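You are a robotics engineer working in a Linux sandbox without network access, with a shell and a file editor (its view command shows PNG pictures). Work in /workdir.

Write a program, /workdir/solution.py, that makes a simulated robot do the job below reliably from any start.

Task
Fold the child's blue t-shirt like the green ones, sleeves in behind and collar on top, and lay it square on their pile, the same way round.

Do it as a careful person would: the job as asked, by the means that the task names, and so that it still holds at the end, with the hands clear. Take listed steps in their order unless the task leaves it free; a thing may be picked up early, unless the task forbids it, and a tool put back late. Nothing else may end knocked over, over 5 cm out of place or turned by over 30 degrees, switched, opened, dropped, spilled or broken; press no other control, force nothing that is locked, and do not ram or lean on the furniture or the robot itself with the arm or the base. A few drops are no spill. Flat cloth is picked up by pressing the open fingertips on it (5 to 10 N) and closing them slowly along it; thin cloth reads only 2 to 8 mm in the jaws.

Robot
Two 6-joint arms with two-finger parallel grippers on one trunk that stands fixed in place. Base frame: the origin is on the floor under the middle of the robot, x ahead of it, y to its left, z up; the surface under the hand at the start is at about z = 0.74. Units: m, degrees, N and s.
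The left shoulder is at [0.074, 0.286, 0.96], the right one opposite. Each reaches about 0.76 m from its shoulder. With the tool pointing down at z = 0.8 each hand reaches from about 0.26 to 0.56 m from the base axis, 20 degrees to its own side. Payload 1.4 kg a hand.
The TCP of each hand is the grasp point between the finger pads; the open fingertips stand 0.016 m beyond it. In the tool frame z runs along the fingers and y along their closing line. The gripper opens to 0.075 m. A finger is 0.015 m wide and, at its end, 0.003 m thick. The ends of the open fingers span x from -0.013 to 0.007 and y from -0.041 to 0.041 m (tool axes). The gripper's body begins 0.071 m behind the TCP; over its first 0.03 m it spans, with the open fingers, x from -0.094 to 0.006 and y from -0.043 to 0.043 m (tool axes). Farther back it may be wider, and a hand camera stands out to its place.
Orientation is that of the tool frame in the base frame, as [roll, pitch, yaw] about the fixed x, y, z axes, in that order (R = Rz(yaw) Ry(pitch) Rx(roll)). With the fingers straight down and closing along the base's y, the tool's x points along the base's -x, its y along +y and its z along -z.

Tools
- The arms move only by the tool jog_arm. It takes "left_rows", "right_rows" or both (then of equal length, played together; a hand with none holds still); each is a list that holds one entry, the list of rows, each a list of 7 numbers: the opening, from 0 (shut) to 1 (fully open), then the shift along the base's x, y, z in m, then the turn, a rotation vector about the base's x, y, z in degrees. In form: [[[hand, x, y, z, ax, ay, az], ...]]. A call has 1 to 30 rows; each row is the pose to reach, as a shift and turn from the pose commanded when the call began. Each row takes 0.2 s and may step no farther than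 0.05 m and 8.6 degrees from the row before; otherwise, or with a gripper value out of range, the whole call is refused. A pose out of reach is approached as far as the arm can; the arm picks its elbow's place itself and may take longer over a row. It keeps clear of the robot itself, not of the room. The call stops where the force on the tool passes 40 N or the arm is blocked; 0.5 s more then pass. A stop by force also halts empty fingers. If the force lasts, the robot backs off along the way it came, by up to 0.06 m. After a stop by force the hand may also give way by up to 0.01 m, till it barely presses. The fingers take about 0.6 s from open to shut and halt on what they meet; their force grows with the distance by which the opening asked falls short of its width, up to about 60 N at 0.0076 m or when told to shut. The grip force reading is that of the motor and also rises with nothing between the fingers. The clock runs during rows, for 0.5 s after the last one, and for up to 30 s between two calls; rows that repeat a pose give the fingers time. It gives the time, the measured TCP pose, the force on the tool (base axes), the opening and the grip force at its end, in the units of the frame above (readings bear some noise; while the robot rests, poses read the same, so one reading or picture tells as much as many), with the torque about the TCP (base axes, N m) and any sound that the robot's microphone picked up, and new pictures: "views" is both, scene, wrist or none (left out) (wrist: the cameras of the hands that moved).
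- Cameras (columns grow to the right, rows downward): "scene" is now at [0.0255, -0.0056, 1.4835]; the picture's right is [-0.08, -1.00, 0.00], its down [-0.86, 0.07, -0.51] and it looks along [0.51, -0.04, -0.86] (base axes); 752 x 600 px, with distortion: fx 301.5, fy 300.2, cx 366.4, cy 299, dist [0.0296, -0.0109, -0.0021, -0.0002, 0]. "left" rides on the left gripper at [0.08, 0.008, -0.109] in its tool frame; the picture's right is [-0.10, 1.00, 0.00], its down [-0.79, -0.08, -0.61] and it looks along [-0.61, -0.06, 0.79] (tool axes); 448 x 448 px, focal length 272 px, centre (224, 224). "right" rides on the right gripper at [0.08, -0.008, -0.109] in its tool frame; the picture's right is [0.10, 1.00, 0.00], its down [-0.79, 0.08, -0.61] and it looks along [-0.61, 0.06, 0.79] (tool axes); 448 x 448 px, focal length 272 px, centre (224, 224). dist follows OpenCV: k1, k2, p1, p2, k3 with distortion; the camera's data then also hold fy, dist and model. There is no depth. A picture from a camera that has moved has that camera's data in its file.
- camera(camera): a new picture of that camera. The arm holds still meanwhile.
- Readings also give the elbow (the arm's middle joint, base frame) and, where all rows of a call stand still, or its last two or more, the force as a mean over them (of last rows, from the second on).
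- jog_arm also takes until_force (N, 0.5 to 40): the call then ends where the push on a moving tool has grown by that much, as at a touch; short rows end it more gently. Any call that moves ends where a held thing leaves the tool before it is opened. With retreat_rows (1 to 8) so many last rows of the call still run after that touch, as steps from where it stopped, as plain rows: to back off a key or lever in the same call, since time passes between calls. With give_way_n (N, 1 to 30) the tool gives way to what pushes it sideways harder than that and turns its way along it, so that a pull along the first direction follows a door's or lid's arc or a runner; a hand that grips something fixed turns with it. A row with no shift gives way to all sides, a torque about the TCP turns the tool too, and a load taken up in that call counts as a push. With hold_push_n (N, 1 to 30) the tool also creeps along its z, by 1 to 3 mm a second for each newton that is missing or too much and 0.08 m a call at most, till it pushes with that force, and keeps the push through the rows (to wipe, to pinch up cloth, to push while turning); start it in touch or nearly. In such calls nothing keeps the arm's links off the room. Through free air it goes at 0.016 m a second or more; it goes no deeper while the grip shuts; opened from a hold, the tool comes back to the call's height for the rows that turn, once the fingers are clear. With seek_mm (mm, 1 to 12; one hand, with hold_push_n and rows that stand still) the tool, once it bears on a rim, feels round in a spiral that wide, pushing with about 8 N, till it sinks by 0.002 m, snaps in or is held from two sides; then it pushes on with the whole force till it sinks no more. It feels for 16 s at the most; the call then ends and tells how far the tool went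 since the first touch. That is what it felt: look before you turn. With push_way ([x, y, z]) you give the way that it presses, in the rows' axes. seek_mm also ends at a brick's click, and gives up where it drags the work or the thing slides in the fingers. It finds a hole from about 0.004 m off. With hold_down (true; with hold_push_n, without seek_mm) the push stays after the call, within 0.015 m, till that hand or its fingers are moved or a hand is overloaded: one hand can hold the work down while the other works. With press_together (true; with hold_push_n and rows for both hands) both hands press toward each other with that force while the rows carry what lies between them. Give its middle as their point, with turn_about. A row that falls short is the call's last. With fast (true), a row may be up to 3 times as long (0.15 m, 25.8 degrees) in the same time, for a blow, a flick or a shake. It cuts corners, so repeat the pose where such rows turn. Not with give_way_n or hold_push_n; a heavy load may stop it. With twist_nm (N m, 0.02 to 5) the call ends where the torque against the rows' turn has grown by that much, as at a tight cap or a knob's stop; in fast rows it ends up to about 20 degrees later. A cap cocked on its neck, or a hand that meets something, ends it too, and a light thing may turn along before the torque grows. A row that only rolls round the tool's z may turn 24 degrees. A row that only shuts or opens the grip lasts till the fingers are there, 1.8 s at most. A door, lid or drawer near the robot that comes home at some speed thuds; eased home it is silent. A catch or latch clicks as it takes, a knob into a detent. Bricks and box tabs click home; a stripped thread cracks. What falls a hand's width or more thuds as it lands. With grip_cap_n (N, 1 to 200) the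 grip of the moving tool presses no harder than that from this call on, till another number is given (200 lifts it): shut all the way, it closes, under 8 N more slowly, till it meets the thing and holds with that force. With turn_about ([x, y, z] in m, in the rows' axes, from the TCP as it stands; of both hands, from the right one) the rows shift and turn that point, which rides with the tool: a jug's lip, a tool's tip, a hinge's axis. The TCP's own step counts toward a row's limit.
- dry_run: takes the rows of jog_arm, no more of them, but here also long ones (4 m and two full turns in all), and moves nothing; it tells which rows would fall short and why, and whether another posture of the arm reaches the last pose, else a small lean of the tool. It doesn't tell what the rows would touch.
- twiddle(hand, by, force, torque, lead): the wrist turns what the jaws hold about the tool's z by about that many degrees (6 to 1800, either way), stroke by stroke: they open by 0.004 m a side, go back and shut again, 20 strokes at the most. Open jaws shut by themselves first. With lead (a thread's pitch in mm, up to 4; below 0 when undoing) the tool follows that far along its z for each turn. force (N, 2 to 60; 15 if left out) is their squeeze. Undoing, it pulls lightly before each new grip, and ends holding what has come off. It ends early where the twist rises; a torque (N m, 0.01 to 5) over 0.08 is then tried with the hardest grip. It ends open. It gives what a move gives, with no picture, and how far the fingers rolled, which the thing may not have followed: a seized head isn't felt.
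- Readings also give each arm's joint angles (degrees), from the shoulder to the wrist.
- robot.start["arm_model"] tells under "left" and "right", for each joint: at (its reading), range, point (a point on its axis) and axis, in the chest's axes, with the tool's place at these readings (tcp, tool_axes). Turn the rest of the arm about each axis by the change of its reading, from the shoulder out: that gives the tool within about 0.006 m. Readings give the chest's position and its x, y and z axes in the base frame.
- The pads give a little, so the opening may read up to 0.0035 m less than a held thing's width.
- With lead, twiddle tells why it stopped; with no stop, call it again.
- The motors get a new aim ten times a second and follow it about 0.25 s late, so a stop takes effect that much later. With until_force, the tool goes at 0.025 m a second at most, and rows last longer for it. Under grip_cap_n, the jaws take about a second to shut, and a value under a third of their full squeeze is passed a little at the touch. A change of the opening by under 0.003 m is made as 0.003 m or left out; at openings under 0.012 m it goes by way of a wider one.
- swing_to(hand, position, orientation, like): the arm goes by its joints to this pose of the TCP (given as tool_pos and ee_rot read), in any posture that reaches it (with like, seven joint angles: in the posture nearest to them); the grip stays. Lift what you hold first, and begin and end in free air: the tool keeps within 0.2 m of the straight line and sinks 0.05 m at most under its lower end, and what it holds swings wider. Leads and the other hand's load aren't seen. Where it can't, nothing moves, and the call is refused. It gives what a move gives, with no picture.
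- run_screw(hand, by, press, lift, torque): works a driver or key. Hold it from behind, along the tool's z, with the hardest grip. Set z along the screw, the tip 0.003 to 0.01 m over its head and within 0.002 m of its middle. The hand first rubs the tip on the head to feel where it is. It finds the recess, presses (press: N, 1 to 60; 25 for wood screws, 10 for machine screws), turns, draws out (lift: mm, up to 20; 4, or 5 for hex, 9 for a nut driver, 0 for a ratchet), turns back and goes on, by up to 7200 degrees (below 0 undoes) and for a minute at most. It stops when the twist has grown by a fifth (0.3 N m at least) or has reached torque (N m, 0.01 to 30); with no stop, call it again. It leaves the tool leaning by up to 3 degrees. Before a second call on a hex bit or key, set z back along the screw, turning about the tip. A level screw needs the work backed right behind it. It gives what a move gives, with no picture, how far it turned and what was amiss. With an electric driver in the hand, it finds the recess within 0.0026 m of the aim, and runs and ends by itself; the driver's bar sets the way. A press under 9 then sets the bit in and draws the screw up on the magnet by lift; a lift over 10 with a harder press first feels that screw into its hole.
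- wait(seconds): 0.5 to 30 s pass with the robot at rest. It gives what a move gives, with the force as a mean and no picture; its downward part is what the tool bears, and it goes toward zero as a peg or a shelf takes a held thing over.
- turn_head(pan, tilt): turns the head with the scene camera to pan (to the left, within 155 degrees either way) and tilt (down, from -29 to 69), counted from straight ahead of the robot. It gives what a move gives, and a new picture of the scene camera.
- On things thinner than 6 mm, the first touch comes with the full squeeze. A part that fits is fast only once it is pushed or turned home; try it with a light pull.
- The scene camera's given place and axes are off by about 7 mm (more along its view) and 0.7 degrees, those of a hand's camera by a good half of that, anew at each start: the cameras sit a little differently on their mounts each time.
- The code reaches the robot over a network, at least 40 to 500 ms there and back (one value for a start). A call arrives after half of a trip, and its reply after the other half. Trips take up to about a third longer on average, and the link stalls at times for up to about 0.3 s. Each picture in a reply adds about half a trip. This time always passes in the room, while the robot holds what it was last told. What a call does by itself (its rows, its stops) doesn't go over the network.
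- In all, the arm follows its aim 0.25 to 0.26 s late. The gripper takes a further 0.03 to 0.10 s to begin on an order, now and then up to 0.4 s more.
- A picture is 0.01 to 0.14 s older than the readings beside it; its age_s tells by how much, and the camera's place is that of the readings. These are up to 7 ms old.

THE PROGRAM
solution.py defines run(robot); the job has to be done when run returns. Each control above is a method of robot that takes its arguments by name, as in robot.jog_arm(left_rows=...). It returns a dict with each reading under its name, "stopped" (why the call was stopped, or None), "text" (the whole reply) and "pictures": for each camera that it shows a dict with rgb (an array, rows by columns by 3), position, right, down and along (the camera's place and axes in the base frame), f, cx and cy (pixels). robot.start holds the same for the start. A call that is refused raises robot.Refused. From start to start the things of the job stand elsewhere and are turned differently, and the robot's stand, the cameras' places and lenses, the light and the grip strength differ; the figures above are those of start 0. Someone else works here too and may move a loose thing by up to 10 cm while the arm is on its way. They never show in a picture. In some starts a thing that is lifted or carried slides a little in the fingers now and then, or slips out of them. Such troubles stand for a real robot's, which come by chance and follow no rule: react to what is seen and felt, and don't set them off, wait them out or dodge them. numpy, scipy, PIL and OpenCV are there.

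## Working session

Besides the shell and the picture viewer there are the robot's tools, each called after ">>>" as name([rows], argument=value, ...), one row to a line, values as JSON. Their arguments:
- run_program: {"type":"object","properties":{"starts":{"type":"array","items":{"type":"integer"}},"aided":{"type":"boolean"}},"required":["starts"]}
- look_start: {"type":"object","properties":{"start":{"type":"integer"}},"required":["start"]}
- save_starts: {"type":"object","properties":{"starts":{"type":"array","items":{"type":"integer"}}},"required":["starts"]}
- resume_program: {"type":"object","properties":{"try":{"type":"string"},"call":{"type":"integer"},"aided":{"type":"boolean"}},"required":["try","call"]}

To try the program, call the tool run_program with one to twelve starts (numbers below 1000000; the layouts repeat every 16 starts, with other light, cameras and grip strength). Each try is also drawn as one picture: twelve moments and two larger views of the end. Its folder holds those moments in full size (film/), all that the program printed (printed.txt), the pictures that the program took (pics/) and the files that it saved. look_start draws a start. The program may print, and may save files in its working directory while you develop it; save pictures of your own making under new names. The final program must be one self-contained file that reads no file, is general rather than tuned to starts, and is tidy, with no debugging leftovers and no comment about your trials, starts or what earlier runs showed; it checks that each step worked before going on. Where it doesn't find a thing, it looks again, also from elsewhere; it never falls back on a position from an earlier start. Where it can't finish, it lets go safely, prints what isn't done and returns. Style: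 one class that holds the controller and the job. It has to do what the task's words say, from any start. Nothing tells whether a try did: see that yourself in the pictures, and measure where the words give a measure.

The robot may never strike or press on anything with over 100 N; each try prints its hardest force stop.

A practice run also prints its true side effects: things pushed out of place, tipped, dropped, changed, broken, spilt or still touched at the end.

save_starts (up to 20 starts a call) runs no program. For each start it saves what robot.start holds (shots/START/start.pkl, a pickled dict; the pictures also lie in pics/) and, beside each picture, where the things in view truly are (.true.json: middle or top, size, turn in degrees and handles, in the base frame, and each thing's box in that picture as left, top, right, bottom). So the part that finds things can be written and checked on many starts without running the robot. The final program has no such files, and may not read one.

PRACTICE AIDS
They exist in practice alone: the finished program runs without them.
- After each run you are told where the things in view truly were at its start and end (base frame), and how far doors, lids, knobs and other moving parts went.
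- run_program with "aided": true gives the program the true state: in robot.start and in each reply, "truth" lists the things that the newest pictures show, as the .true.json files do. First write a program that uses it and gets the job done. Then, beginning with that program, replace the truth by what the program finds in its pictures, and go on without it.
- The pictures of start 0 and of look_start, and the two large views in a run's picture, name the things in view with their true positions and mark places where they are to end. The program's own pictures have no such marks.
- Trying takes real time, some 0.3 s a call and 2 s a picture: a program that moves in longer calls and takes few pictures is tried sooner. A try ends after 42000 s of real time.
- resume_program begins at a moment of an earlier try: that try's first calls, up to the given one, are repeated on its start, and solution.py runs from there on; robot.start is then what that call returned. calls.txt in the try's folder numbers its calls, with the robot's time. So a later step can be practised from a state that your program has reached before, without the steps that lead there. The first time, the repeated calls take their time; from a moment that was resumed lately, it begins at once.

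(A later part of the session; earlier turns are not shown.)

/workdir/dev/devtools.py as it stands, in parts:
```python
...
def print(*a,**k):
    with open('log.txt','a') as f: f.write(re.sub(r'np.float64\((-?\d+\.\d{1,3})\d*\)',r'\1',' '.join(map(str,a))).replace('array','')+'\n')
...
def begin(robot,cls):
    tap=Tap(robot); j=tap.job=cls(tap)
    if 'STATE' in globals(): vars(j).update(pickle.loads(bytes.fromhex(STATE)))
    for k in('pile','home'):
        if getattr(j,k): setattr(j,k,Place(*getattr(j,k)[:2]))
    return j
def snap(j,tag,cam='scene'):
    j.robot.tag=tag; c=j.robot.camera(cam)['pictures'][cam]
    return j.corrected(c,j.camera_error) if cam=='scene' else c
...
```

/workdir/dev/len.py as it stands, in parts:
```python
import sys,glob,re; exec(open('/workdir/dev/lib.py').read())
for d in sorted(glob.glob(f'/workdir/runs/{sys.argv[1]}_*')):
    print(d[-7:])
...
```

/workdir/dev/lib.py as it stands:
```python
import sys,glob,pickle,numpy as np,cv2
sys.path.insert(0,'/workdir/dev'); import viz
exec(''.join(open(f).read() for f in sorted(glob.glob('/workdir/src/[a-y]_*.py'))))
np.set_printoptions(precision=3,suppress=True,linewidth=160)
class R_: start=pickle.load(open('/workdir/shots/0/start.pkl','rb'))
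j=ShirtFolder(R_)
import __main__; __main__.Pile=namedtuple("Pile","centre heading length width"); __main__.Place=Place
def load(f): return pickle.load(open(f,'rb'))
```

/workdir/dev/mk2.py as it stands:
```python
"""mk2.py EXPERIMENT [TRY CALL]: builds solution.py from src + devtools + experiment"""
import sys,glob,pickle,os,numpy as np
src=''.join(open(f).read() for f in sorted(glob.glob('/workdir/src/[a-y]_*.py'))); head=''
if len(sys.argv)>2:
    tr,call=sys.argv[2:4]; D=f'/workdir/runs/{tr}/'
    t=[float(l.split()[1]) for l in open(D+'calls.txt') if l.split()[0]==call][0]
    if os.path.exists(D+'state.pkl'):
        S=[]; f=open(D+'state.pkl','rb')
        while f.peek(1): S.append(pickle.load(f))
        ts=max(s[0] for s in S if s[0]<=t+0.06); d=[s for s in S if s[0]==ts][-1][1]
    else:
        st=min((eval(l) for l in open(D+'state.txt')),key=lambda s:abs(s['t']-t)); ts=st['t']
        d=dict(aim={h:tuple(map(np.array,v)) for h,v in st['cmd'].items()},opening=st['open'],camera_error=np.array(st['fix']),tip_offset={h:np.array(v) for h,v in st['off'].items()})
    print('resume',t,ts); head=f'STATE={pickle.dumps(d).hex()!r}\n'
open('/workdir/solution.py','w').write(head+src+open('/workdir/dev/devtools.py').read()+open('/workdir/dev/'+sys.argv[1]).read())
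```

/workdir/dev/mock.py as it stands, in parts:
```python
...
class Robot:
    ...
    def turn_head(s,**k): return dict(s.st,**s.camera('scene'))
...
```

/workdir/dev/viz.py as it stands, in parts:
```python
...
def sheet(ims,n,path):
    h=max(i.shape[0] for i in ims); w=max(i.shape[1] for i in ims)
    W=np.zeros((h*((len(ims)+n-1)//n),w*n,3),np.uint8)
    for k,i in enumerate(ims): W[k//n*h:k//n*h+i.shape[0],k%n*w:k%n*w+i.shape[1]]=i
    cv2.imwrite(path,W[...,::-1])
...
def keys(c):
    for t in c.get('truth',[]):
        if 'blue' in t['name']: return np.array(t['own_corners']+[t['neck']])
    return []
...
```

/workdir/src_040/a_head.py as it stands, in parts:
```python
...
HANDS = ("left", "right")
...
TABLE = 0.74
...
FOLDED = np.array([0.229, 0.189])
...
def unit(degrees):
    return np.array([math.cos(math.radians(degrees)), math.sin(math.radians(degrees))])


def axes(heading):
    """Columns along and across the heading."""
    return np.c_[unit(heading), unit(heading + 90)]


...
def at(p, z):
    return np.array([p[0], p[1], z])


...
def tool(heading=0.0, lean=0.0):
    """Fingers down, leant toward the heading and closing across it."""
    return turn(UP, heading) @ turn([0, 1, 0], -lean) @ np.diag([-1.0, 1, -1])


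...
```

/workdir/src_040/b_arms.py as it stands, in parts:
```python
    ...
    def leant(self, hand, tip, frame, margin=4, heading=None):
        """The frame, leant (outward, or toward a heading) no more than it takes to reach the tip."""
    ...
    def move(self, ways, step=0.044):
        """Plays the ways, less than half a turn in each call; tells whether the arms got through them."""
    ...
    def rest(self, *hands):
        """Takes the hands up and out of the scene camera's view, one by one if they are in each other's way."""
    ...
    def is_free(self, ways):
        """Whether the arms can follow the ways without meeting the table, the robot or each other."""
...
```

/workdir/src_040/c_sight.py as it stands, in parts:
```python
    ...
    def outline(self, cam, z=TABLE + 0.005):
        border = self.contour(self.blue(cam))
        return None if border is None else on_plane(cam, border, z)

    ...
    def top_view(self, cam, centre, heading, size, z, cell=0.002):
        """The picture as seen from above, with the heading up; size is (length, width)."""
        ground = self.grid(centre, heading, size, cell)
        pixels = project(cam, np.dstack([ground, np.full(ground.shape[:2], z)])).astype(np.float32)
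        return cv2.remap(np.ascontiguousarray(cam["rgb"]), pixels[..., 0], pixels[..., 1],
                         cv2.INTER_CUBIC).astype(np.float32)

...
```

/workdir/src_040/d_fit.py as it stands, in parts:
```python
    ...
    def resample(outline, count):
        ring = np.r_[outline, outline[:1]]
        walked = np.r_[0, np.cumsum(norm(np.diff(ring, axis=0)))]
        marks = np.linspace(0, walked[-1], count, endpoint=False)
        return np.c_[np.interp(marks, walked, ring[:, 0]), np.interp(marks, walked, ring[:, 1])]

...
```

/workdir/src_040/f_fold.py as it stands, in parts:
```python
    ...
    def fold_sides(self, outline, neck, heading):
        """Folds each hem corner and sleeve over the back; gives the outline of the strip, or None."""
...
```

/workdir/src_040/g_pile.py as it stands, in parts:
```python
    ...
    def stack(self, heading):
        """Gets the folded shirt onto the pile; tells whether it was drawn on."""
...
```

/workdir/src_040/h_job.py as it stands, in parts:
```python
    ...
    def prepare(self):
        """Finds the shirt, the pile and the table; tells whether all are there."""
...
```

View /workdir/tmp/r.png

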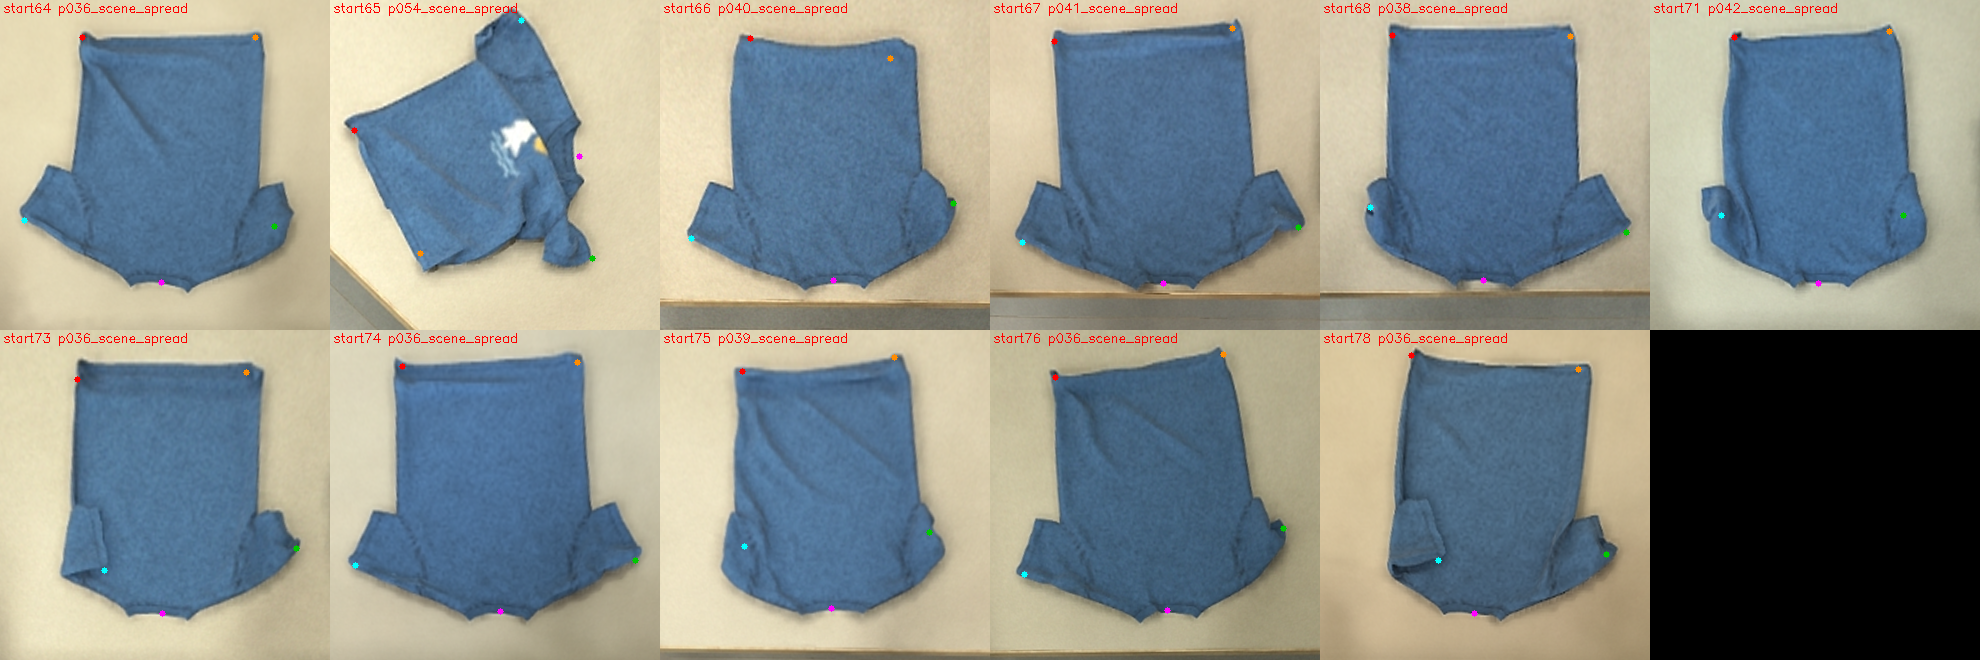

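```bash
cd /workdir && cat > dev/w1.py <<'E'
def run(robot):
    j=begin(robot,ShirtFolder); j.rest(*HANDS); j.reading=robot.turn_head(pan=0,tilt=58); snap(j,'a')
    g=[t for t in j.robot.truth if 'green' in t['name']][0]; c=np.array(g['centre'][:2]); h=g['yaw']+90
    for k,(off,z,hd,lean) in enumerate([((-0.03,0),0.9,0,25),((0.03,0),0.88,0,35),((0.08,0.16),0.78,-90,70),((0.0,0.2),0.78,-90,75),((0.0,0.2),0.9,-60,40),((0.0,-0.15),0.9,60,40),((0.04,-0.17),0.78,80,70)]):
        tip=at(c+axes(h)@off,z); fr=j.leant('right',tip,tool(h+hd,lean))
        way={'right':[(at(tip,max(z,0.9)),fr),(tip,fr)]}
        if j.is_free(way): j.move(way); snap(j,f'v{k}','right'); j.move({'right':way['right'][:1]})
        else: print('not free',k)
E
python dev/mk2.py w1.py
```

```text
(no output)
```

>>> run_program(starts=[9], aided=true)

```text
start 9: the program ran to its end; ended at 23 s after 19 calls; force stops 0; side effects: none; picture: runs/041_start9/film.png
truly, at the start (base frame, m): blue t-shirt middle [0.454, -0.022, 0.766], its own corners (two of the hem, then the upper outer ends) [[0.472, -0.027, 0.741], [0.432, 0.027, 0.741], [0.407, 0.06, 0.745], [0.527, -0.089, 0.741]], the middle of its top edge [0.442, 0.092, 0.741], 24% lying open; folded green t-shirt middle [0.462, -0.37, 0.771], turned -86.0 degrees; folded green t-shirt middle [0.462, -0.365, 0.75], turned -89.0 degrees
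truly, at the end (base frame, m): blue t-shirt middle [0.454, -0.022, 0.766], its own corners (two of the hem, then the upper outer ends) [[0.472, -0.027, 0.741], [0.432, 0.027, 0.741], [0.407, 0.06, 0.745], [0.527, -0.089, 0.741]], the middle of its top edge [0.442, 0.092, 0.741], 24% lying open; folded green t-shirt middle [0.462, -0.37, 0.771], turned -86.0 degrees; folded green t-shirt middle [0.462, -0.365, 0.75], turned -89.0 degrees
```

```bash
cd /workdir && grep -v truth runs/041_start9/log.txt | grep -i "free\|dry"; python - <<'E'
import sys,glob; exec(open('/workdir/dev/lib.py').read())
ims=[]
c0=load(glob.glob('/workdir/runs/041_start9/p001*')[0]); G=[t for t in c0['truth'] if 'green' in t['name']]; print(G)
for f in sorted(glob.glob('/workdir/runs/041_start9/p*right*.pkl')):
    c=load(f); ims.append(cv2.resize(c['rgb'],(640,640),interpolation=cv2.INTER_CUBIC))
viz.sheet(ims,3,'/workdir/tmp/r.png')
E
```

```text
not free 2
not free 3
not free 6
[{'name': 'folded green t-shirt', 'centre': [0.462, -0.37, 0.771], 'size': [0.189, 0.229, 0.021], 'yaw': -86.0, 'tilt': 0, 'foot_top_z': [0.761, 0.782]}, {'name': 'folded green t-shirt', 'centre': [0.462, -0.365, 0.75], 'size': [0.189, 0.229, 0.021], 'yaw': -89.0, 'tilt': 0, 'foot_top_z': [0.738, 0.762]}]
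```

View /workdir/tmp/r.png

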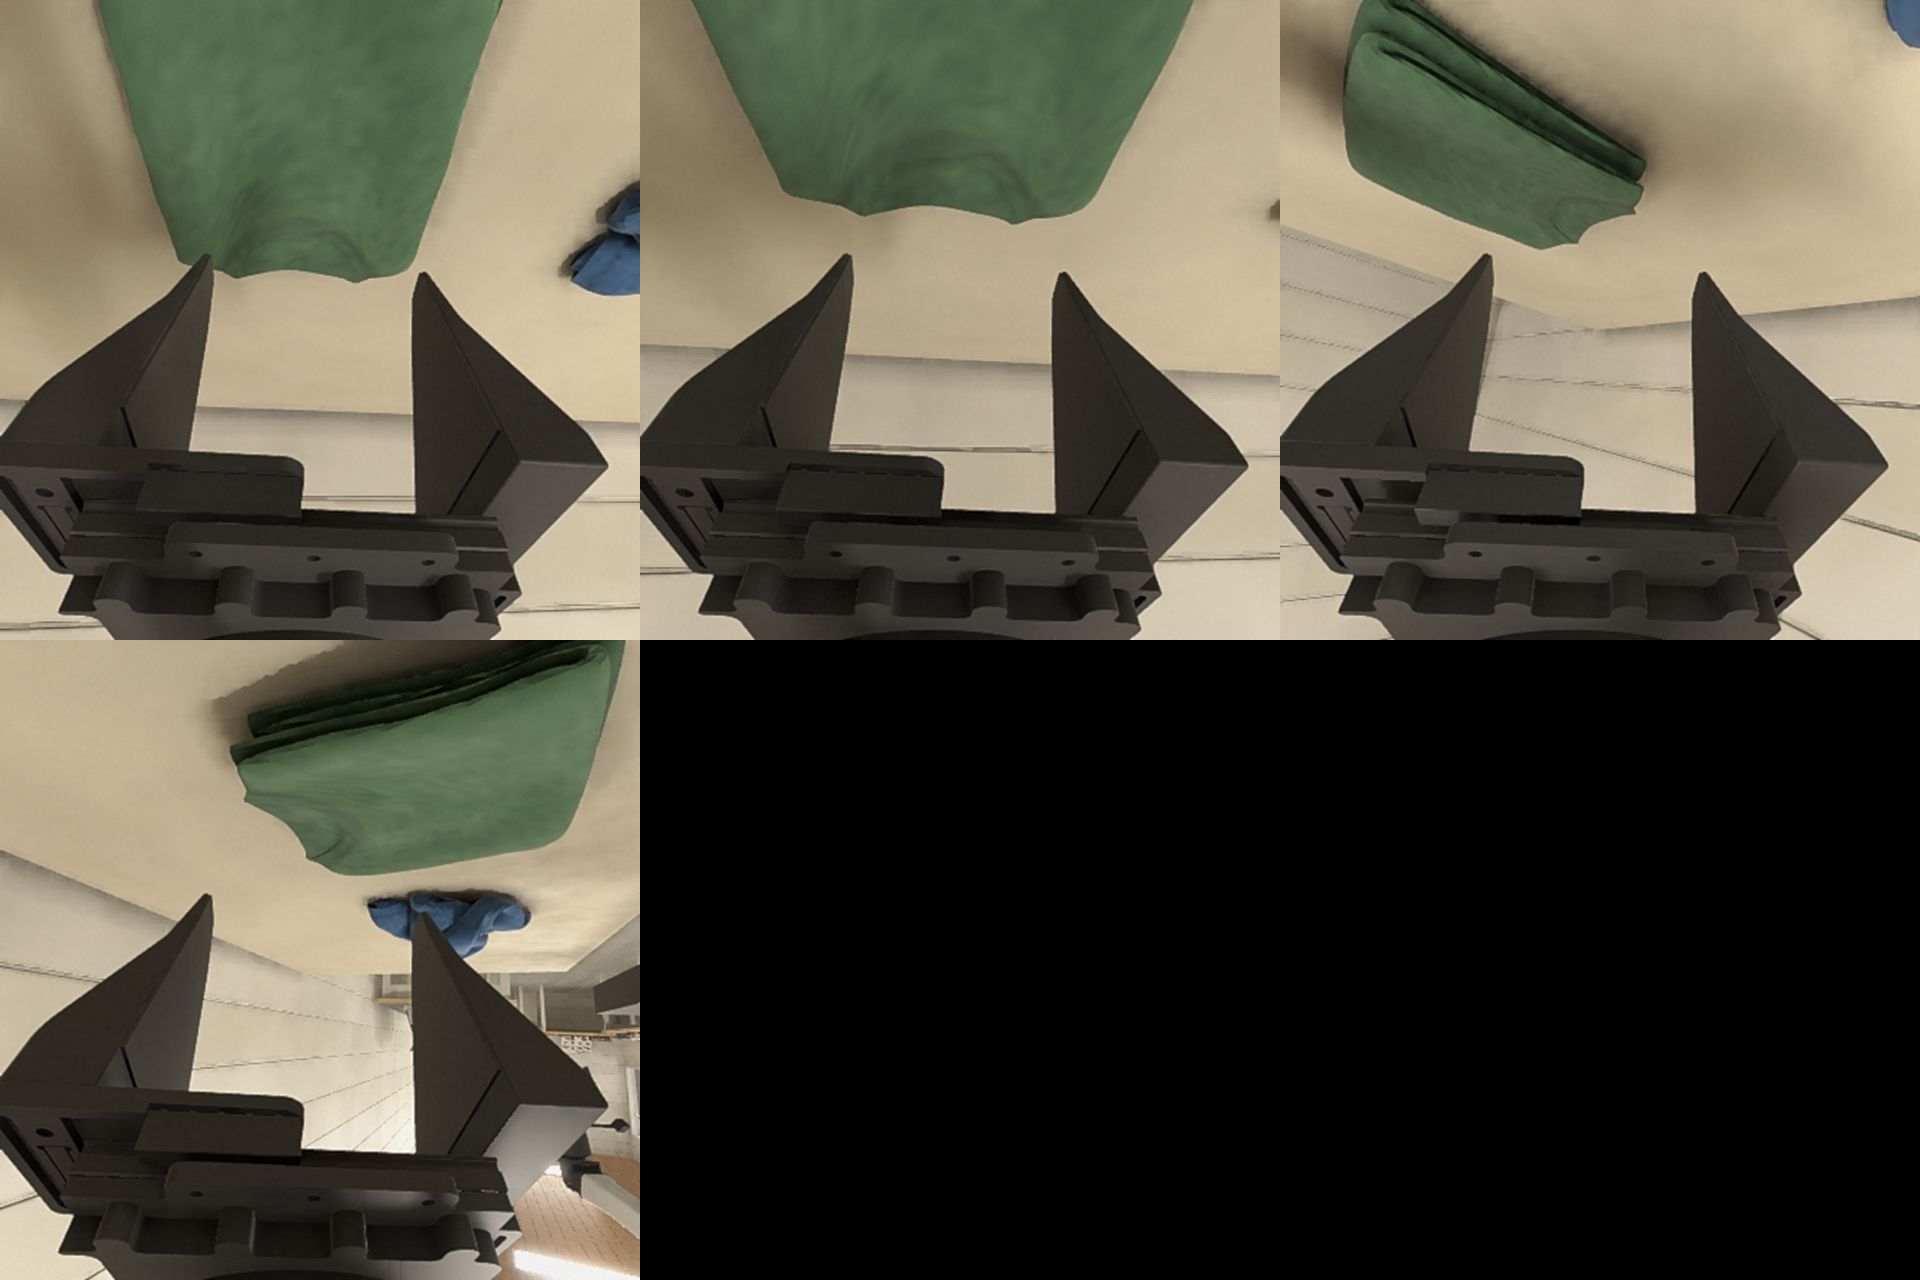

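```bash
cd /workdir && python - <<'E'
import sys,glob,re; exec(open('/workdir/dev/lib.py').read())
ims=[]
for s in (64,66,67,71,73,74):
    F=[f for f in sorted(glob.glob(f'/workdir/runs/040_start{s}/p*stack.pkl'))]
    c=load(F[1]); G=[t for t in c['truth'] if 'green' in t['name']]
    ctr,hd=np.array(G[0]['centre'][:2]),G[0]['yaw']+90
    S=0.32; cell=S/560
    im=np.clip(j.top_view(c,ctr,hd,(S,S),0.776,cell)*1.3,0,255).astype(np.uint8).copy()
    px=lambda p:tuple(np.round((S/2-((np.array(p)[:2]-ctr)@axes(hd))[::-1])/cell).astype(int).tolist())
    cv2.polylines(im,[np.array([px(ctr+axes(hd)@(FOLDED/2*s)) for s in([1,1],[1,-1],[-1,-1],[-1,1])])],True,(255,255,0),1)
    p=c['pile']; print(s,np.round((p[0]-ctr)@axes(hd)*1000),round(p[1]-hd,1),'low',np.round((G[-1]['centre'][:2]-ctr)@axes(hd)*1000),G[-1]['yaw']-G[0]['yaw'])
    cv2.polylines(im,[np.array([px(p[0]+axes(p[1])@(FOLDED/2*s)) for s in([1,1],[1,-1],[-1,-1],[-1,1])])],True,(255,0,0),1)
    ims.append(im)
viz.sheet(ims,3,'/workdir/tmp/r.png')
E
```

```text
Traceback (most recent call last):
  File "<stdin>", line 6, in <module>
IndexError: list index out of range
```

View /workdir/tmp/r.png

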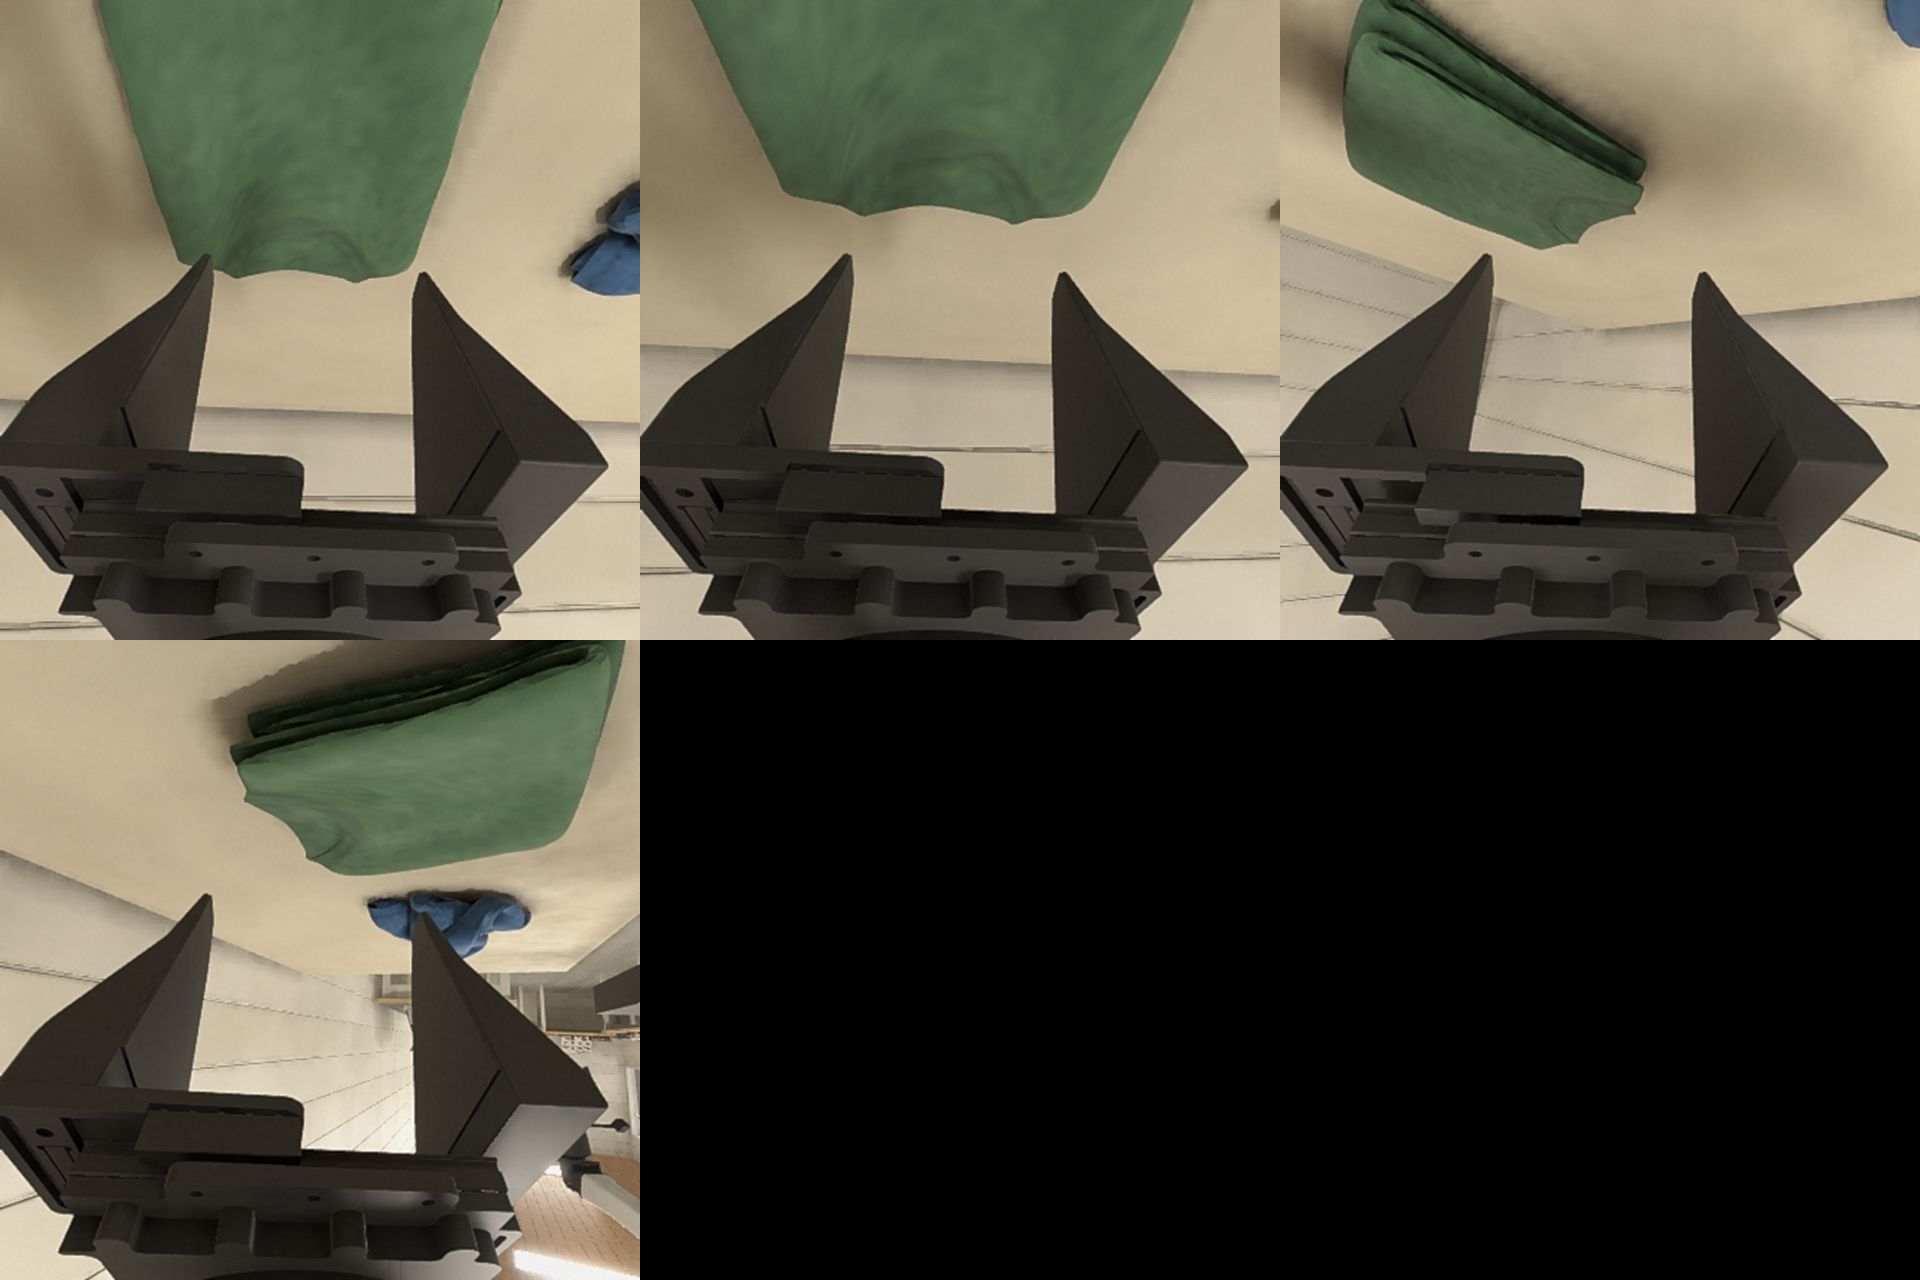

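```bash
cd /workdir && python - <<'E'
import sys,glob,re; exec(open('/workdir/dev/lib.py').read())
ims=[]
for s in (64,66,67,68,71,73,74,75,76,78):
    F=[f for f in sorted(glob.glob(f'/workdir/runs/040_start{s}/p*stack.pkl'))]
    c=load(F[1]); G=[t for t in c['truth'] if 'green' in t['name']]
    if not G: continue
    ctr,hd=np.array(G[0]['centre'][:2]),G[0]['yaw']+90
    S=0.32; cell=S/400
    im=np.clip(j.top_view(c,ctr,hd,(S,S),0.776,cell)*1.3,0,255).astype(np.uint8).copy()
    px=lambda p:tuple(np.round((S/2-((np.array(p)[:2]-ctr)@axes(hd))[::-1])/cell).astype(int).tolist())
    cv2.polylines(im,[np.array([px(ctr+axes(hd)@(FOLDED/2*s)) for s in([1,1],[1,-1],[-1,-1],[-1,1])])],True,(255,255,0),1)
    p=c['pile']; print(s,np.round((p[0]-ctr)@axes(hd)*1000),round(p[1]-hd,1),'low',np.round((G[-1]['centre'][:2]-ctr)@axes(hd)*1000),G[-1]['yaw']-G[0]['yaw'],G[0]['centre'][2])
    cv2.polylines(im,[np.array([px(p[0]+axes(p[1])@(FOLDED/2*s)) for s in([1,1],[1,-1],[-1,-1],[-1,1])])],True,(255,0,0),1)
    ims.append(im)
viz.sheet(ims[:4],4,'/workdir/tmp/r.png')
E
```

```text
Traceback (most recent call last):
  File "<stdin>", line 15, in <module>
  File "/workdir/dev/viz.py", line 16, in sheet
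    h=max(i.shape[0] for i in ims); w=max(i.shape[1] for i in ims)
ValueError: max() iterable argument is empty
```

View /workdir/tmp/r.png

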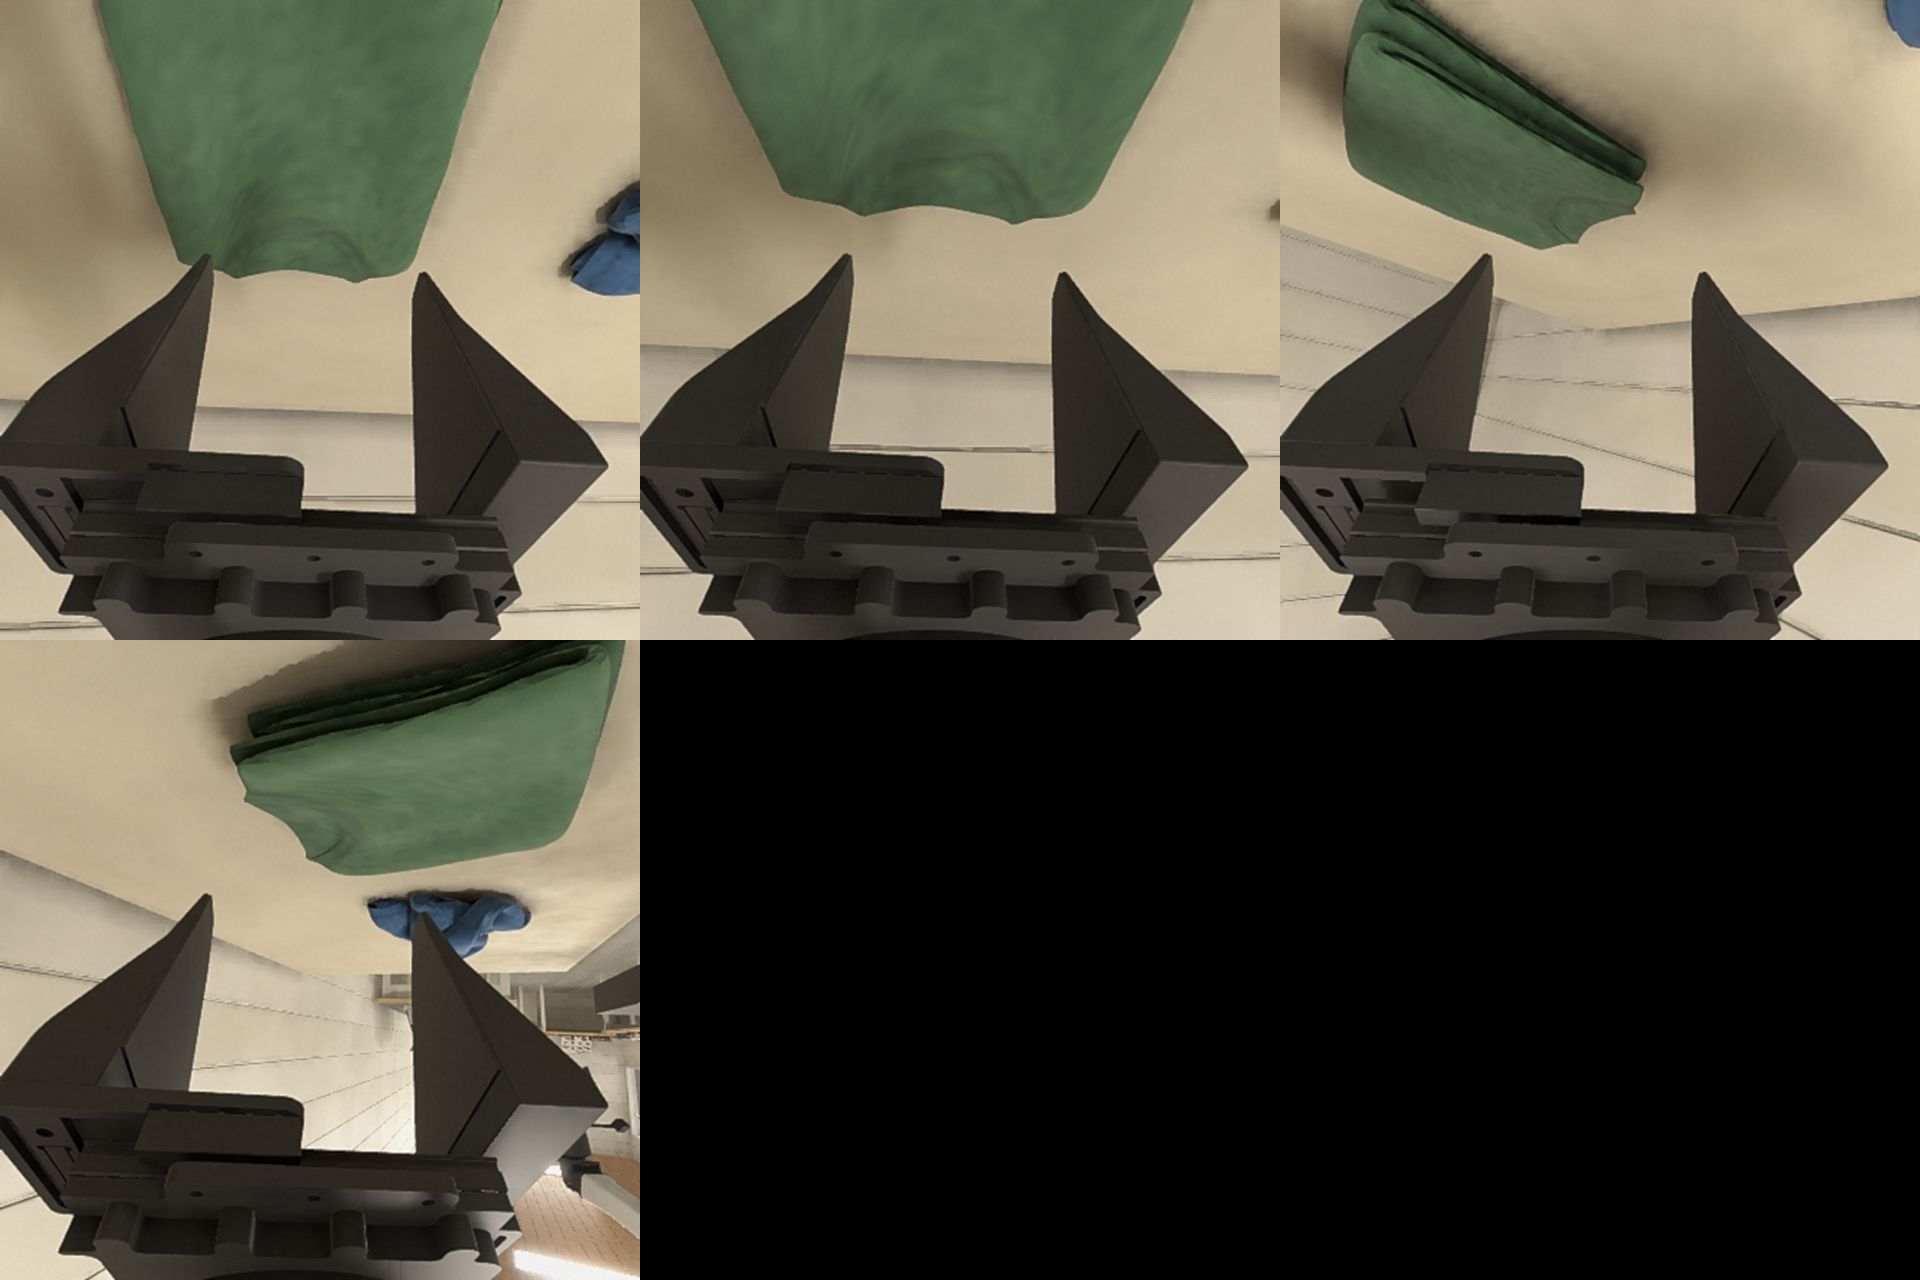

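```bash
cd /workdir && python - <<'E'
import sys,glob,re; exec(open('/workdir/dev/lib.py').read())
for f in sorted(glob.glob(f'/workdir/runs/040_start64/p0[45]*.pkl')):
    c=load(f); print(f[-28:],[t['name'] for t in c['truth']])
E
```

```text
64/p040_scene_fold_sides.pkl ['blue t-shirt', 'folded green t-shirt', 'folded green t-shirt']
64/p042_scene_fold_sides.pkl ['blue t-shirt', 'folded green t-shirt', 'folded green t-shirt']
64/p044_scene_fold_sides.pkl ['blue t-shirt', 'folded green t-shirt', 'folded green t-shirt']
4/p046_scene_fold_collar.pkl ['blue t-shirt']
_start64/p047_scene_work.pkl ['blue t-shirt', 'folded green t-shirt', 'folded green t-shirt']
start64/p048_scene_stack.pkl ['blue t-shirt', 'folded green t-shirt', 'folded green t-shirt']
64/p049_scene_sight_pile.pkl ['blue t-shirt', 'folded green t-shirt', 'folded green t-shirt']
64/p051_scene_sight_pile.pkl ['blue t-shirt']
start64/p052_scene_stack.pkl ['blue t-shirt']
start64/p054_scene_stack.pkl ['blue t-shirt']
64/p055_scene_sight_pile.pkl ['blue t-shirt']
64/p057_scene_sight_pile.pkl ['blue t-shirt', 'folded green t-shirt', 'folded green t-shirt']
64/p059_scene_sight_pile.pkl ['blue t-shirt', 'folded green t-shirt', 'folded green t-shirt']
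```

```bash
cd /workdir && python - <<'E' && echo ok
import sys,glob,re; exec(open('/workdir/dev/lib.py').read())
ims=[]
for s in (64,66,67,68,71,73,74,75,76,78):
  for f in sorted(glob.glob(f'/workdir/runs/040_start{s}/p*prepare.pkl'))[-1:]:
    c=load(f); G=[t for t in c['truth'] if 'green' in t['name']]
    if not G: continue
    ctr,hd=np.array(G[0]['centre'][:2]),G[0]['yaw']+90
    S=0.32; cell=S/400
    im=np.clip(j.top_view(c,ctr,hd,(S,S),0.776,cell)*1.3,0,255).astype(np.uint8).copy()
    px=lambda p:tuple(np.round((S/2-((np.array(p)[:2]-ctr)@axes(hd))[::-1])/cell).astype(int).tolist())
    cv2.polylines(im,[np.array([px(ctr+axes(hd)@(FOLDED/2*s)) for s in([1,1],[1,-1],[-1,-1],[-1,1])])],True,(255,255,0),1)
    p=c['pile']; print(s,ctr,np.round((p[0]-ctr)@axes(hd)*1000),round(p[1]-hd,1),'low',np.round((G[-1]['centre'][:2]-ctr)@axes(hd)*1000),G[-1]['yaw']-G[0]['yaw'],G[0]['centre'][2])
    cv2.polylines(im,[np.array([px(p[0]+axes(p[1])@(FOLDED/2*s)) for s in([1,1],[1,-1],[-1,-1],[-1,1])])],True,(255,0,0),1)
    ims.append((abs(ctr[1]),im))
viz.sheet([i for _,i in sorted(ims,key=lambda a:a[0])][:4],4,'/workdir/tmp/r2.png')
E
```

```text
64 [ 0.497 -0.509] [-2. -2.] 1.3 low [1. 9.] -2.0 0.771
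66 [ 0.497 -0.482] [ -1. -10.] -0.2 low [1. 8.] -3.0 0.771
68 [ 0.49  -0.297] [10.  3.] -0.2 low [0. 0.] 0.0 0.771
71 [ 0.48  -0.357] [ 5. -0.] -2.1 low [1. 5.] -3.0 0.771
73 [ 0.462 -0.37 ] [-2. -6.] -3.6 low [0. 5.] -3.0 0.771
74 [ 0.451 -0.463] [ 7. -3.] 0.4 low [1. 6.] -2.0 0.771
75 [ 0.421 -0.469] [-3. -4.] -1.1 low [-2.  4.] -2.0 0.771
76 [ 0.536 -0.441] [6. 2.] 0.2 low [-6.  7.] -3.0 0.771
78 [ 0.424 -0.464] [ -3. -11.] -1.9 low [1. 9.] -3.0 0.771
ok
```

View /workdir/tmp/r2.png

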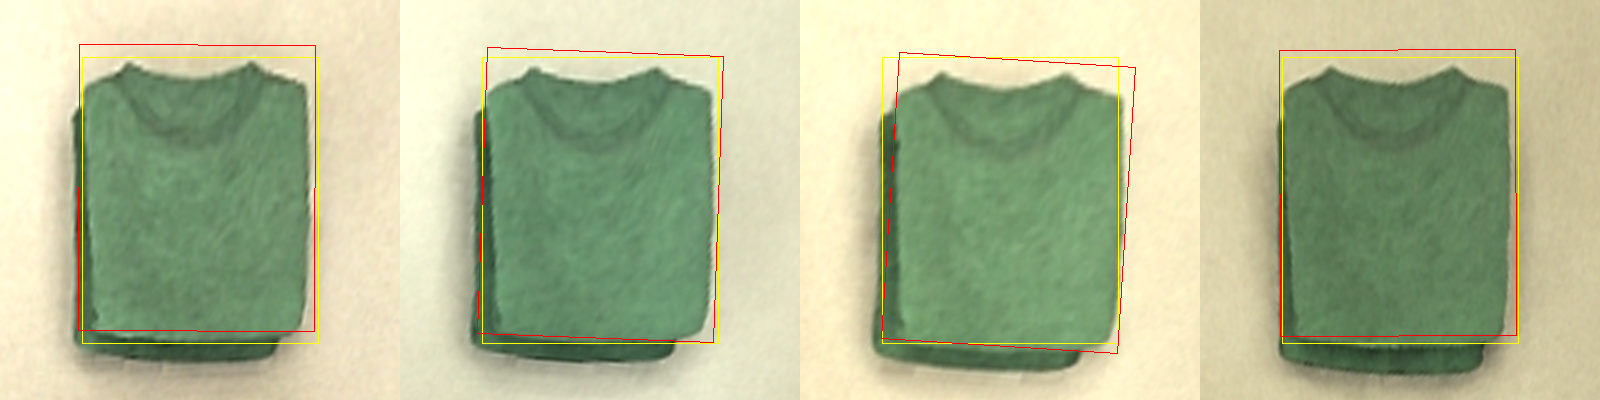

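```bash
cd /workdir && cat > dev/strip.py <<'E'
import sys,glob,re; exec(open('/workdir/dev/lib.py').read())
ims=[]
for d in sorted(glob.glob(f'/workdir/runs/{sys.argv[1]}_*')):
    L=open(d+'/log.txt').read(); F=sorted(glob.glob(d+'/p*fold_sides.pkl'))
    if not F: continue
    m=re.findall(r'FIT_FLAT  \(\(\[(.*?)\]\), (.*?),',L)[-1]; neck=np.array(eval(m[0])); hd=float(m[1])
    P=[[np.round((np.array(eval(x))-neck)@axes(hd)*1000).astype(int).tolist() for x in m] for m in re.findall(r'FOLD_OVER \[\(\[(.*?)\]\), \(\[(.*?)\]\)',L)]
    c=load(F[-1]); O=(j.outline(c,TABLE+0.008)-neck)@axes(hd); O=j.resample(O,600)
    e=[[int(1000*(s*O[np.abs(O[:,0]-a)<0.008][:,1]).max(initial=0)) for a in(0.035,0.1,0.15,0.2,0.25,0.3,0.39)] for s in(1,-1)]
    print(d[-7:],'L',e[0],'R',e[1],'neck',np.round((viz.keys(c)[4,:2]-neck)@axes(hd)*1000),'p',[p[0] for p in P])
    im=np.clip(j.top_view(c,neck+0.21*unit(hd),hd,(0.5,0.26),TABLE+0.008,0.0013)*1.3,0,255).astype(np.uint8).copy()
    for s in(1,-1): x=int((0.13+s*0.09)/0.0013); cv2.line(im,(x,0),(x,999),(255,255,0),1)
    cv2.putText(im,d[-7:],(3,12),0,.42,(255,0,0),1); ims.append(im)
viz.sheet(ims,10 if len(ims)<11 else 6,'/workdir/tmp/r.png')
E
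python dev/strip.py 040
```

```text
start64 L [62, 75, 81, 88, 91, 94, 74] R [78, 79, 75, 76, 75, 74, 63] neck [ 24. -10.] p [[398, 148], [159, 222], [419, -128], [135, -187]]
start66 L [75, 82, 84, 83, 82, 76, 71] R [81, 87, 89, 91, 90, 85, 77] neck [24.  6.] p [[403, 138], [167, 222], [384, -142], [123, -166]]
start67 L [63, 73, 78, 82, 90, 90, 89] R [79, 81, 81, 76, 64, 64, 61] neck [ 26. -13.] p [[422, 153], [144, 228], [430, -133], [170, -223]]
start68 L [57, 66, 71, 74, 77, 79, 81] R [85, 88, 83, 75, 67, 65, 64] neck [ 20. -13.] p [[416, 150], [125, 185], [421, -135], [173, -211]]
start71 L [63, 69, 69, 70, 71, 72, 64] R [77, 77, 76, 86, 89, 89, 79] neck [12. -1.] p [[408, 139], [115, 175], [413, -121], [100, -163]]
start73 L [66, 78, 82, 84, 83, 84, 74] R [74, 86, 84, 75, 72, 72, 73] neck [ 15. -14.] p [[404, 147], [97, 158], [405, -145], [169, -212]]
start74 L [72, 82, 85, 92, 96, 97, 90] R [75, 88, 85, 83, 79, 75, 63] neck [37. -6.] p [[422, 150], [164, 228], [420, -159], [165, -220]]
start75 L [67, 66, 70, 70, 72, 66, 59] R [56, 60, 65, 66, 64, 74, 68] neck [18. 20.] p [[401, 140], [125, 170], [407, -138], [118, -167]]
start76 L [80, 85, 87, 88, 92, 95, 79] R [83, 90, 89, 87, 83, 78, 53] neck [23.  3.] p [[414, 146], [154, 231], [418, -138], [149, -182]]
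start78 L [85, 94, 98, 99, 99, 99, 77] R [56, 77, 76, 75, 77, 74, 62] neck [15.  8.] p [[417, 136], [96, 149], [420, -141], [175, -208]]
```

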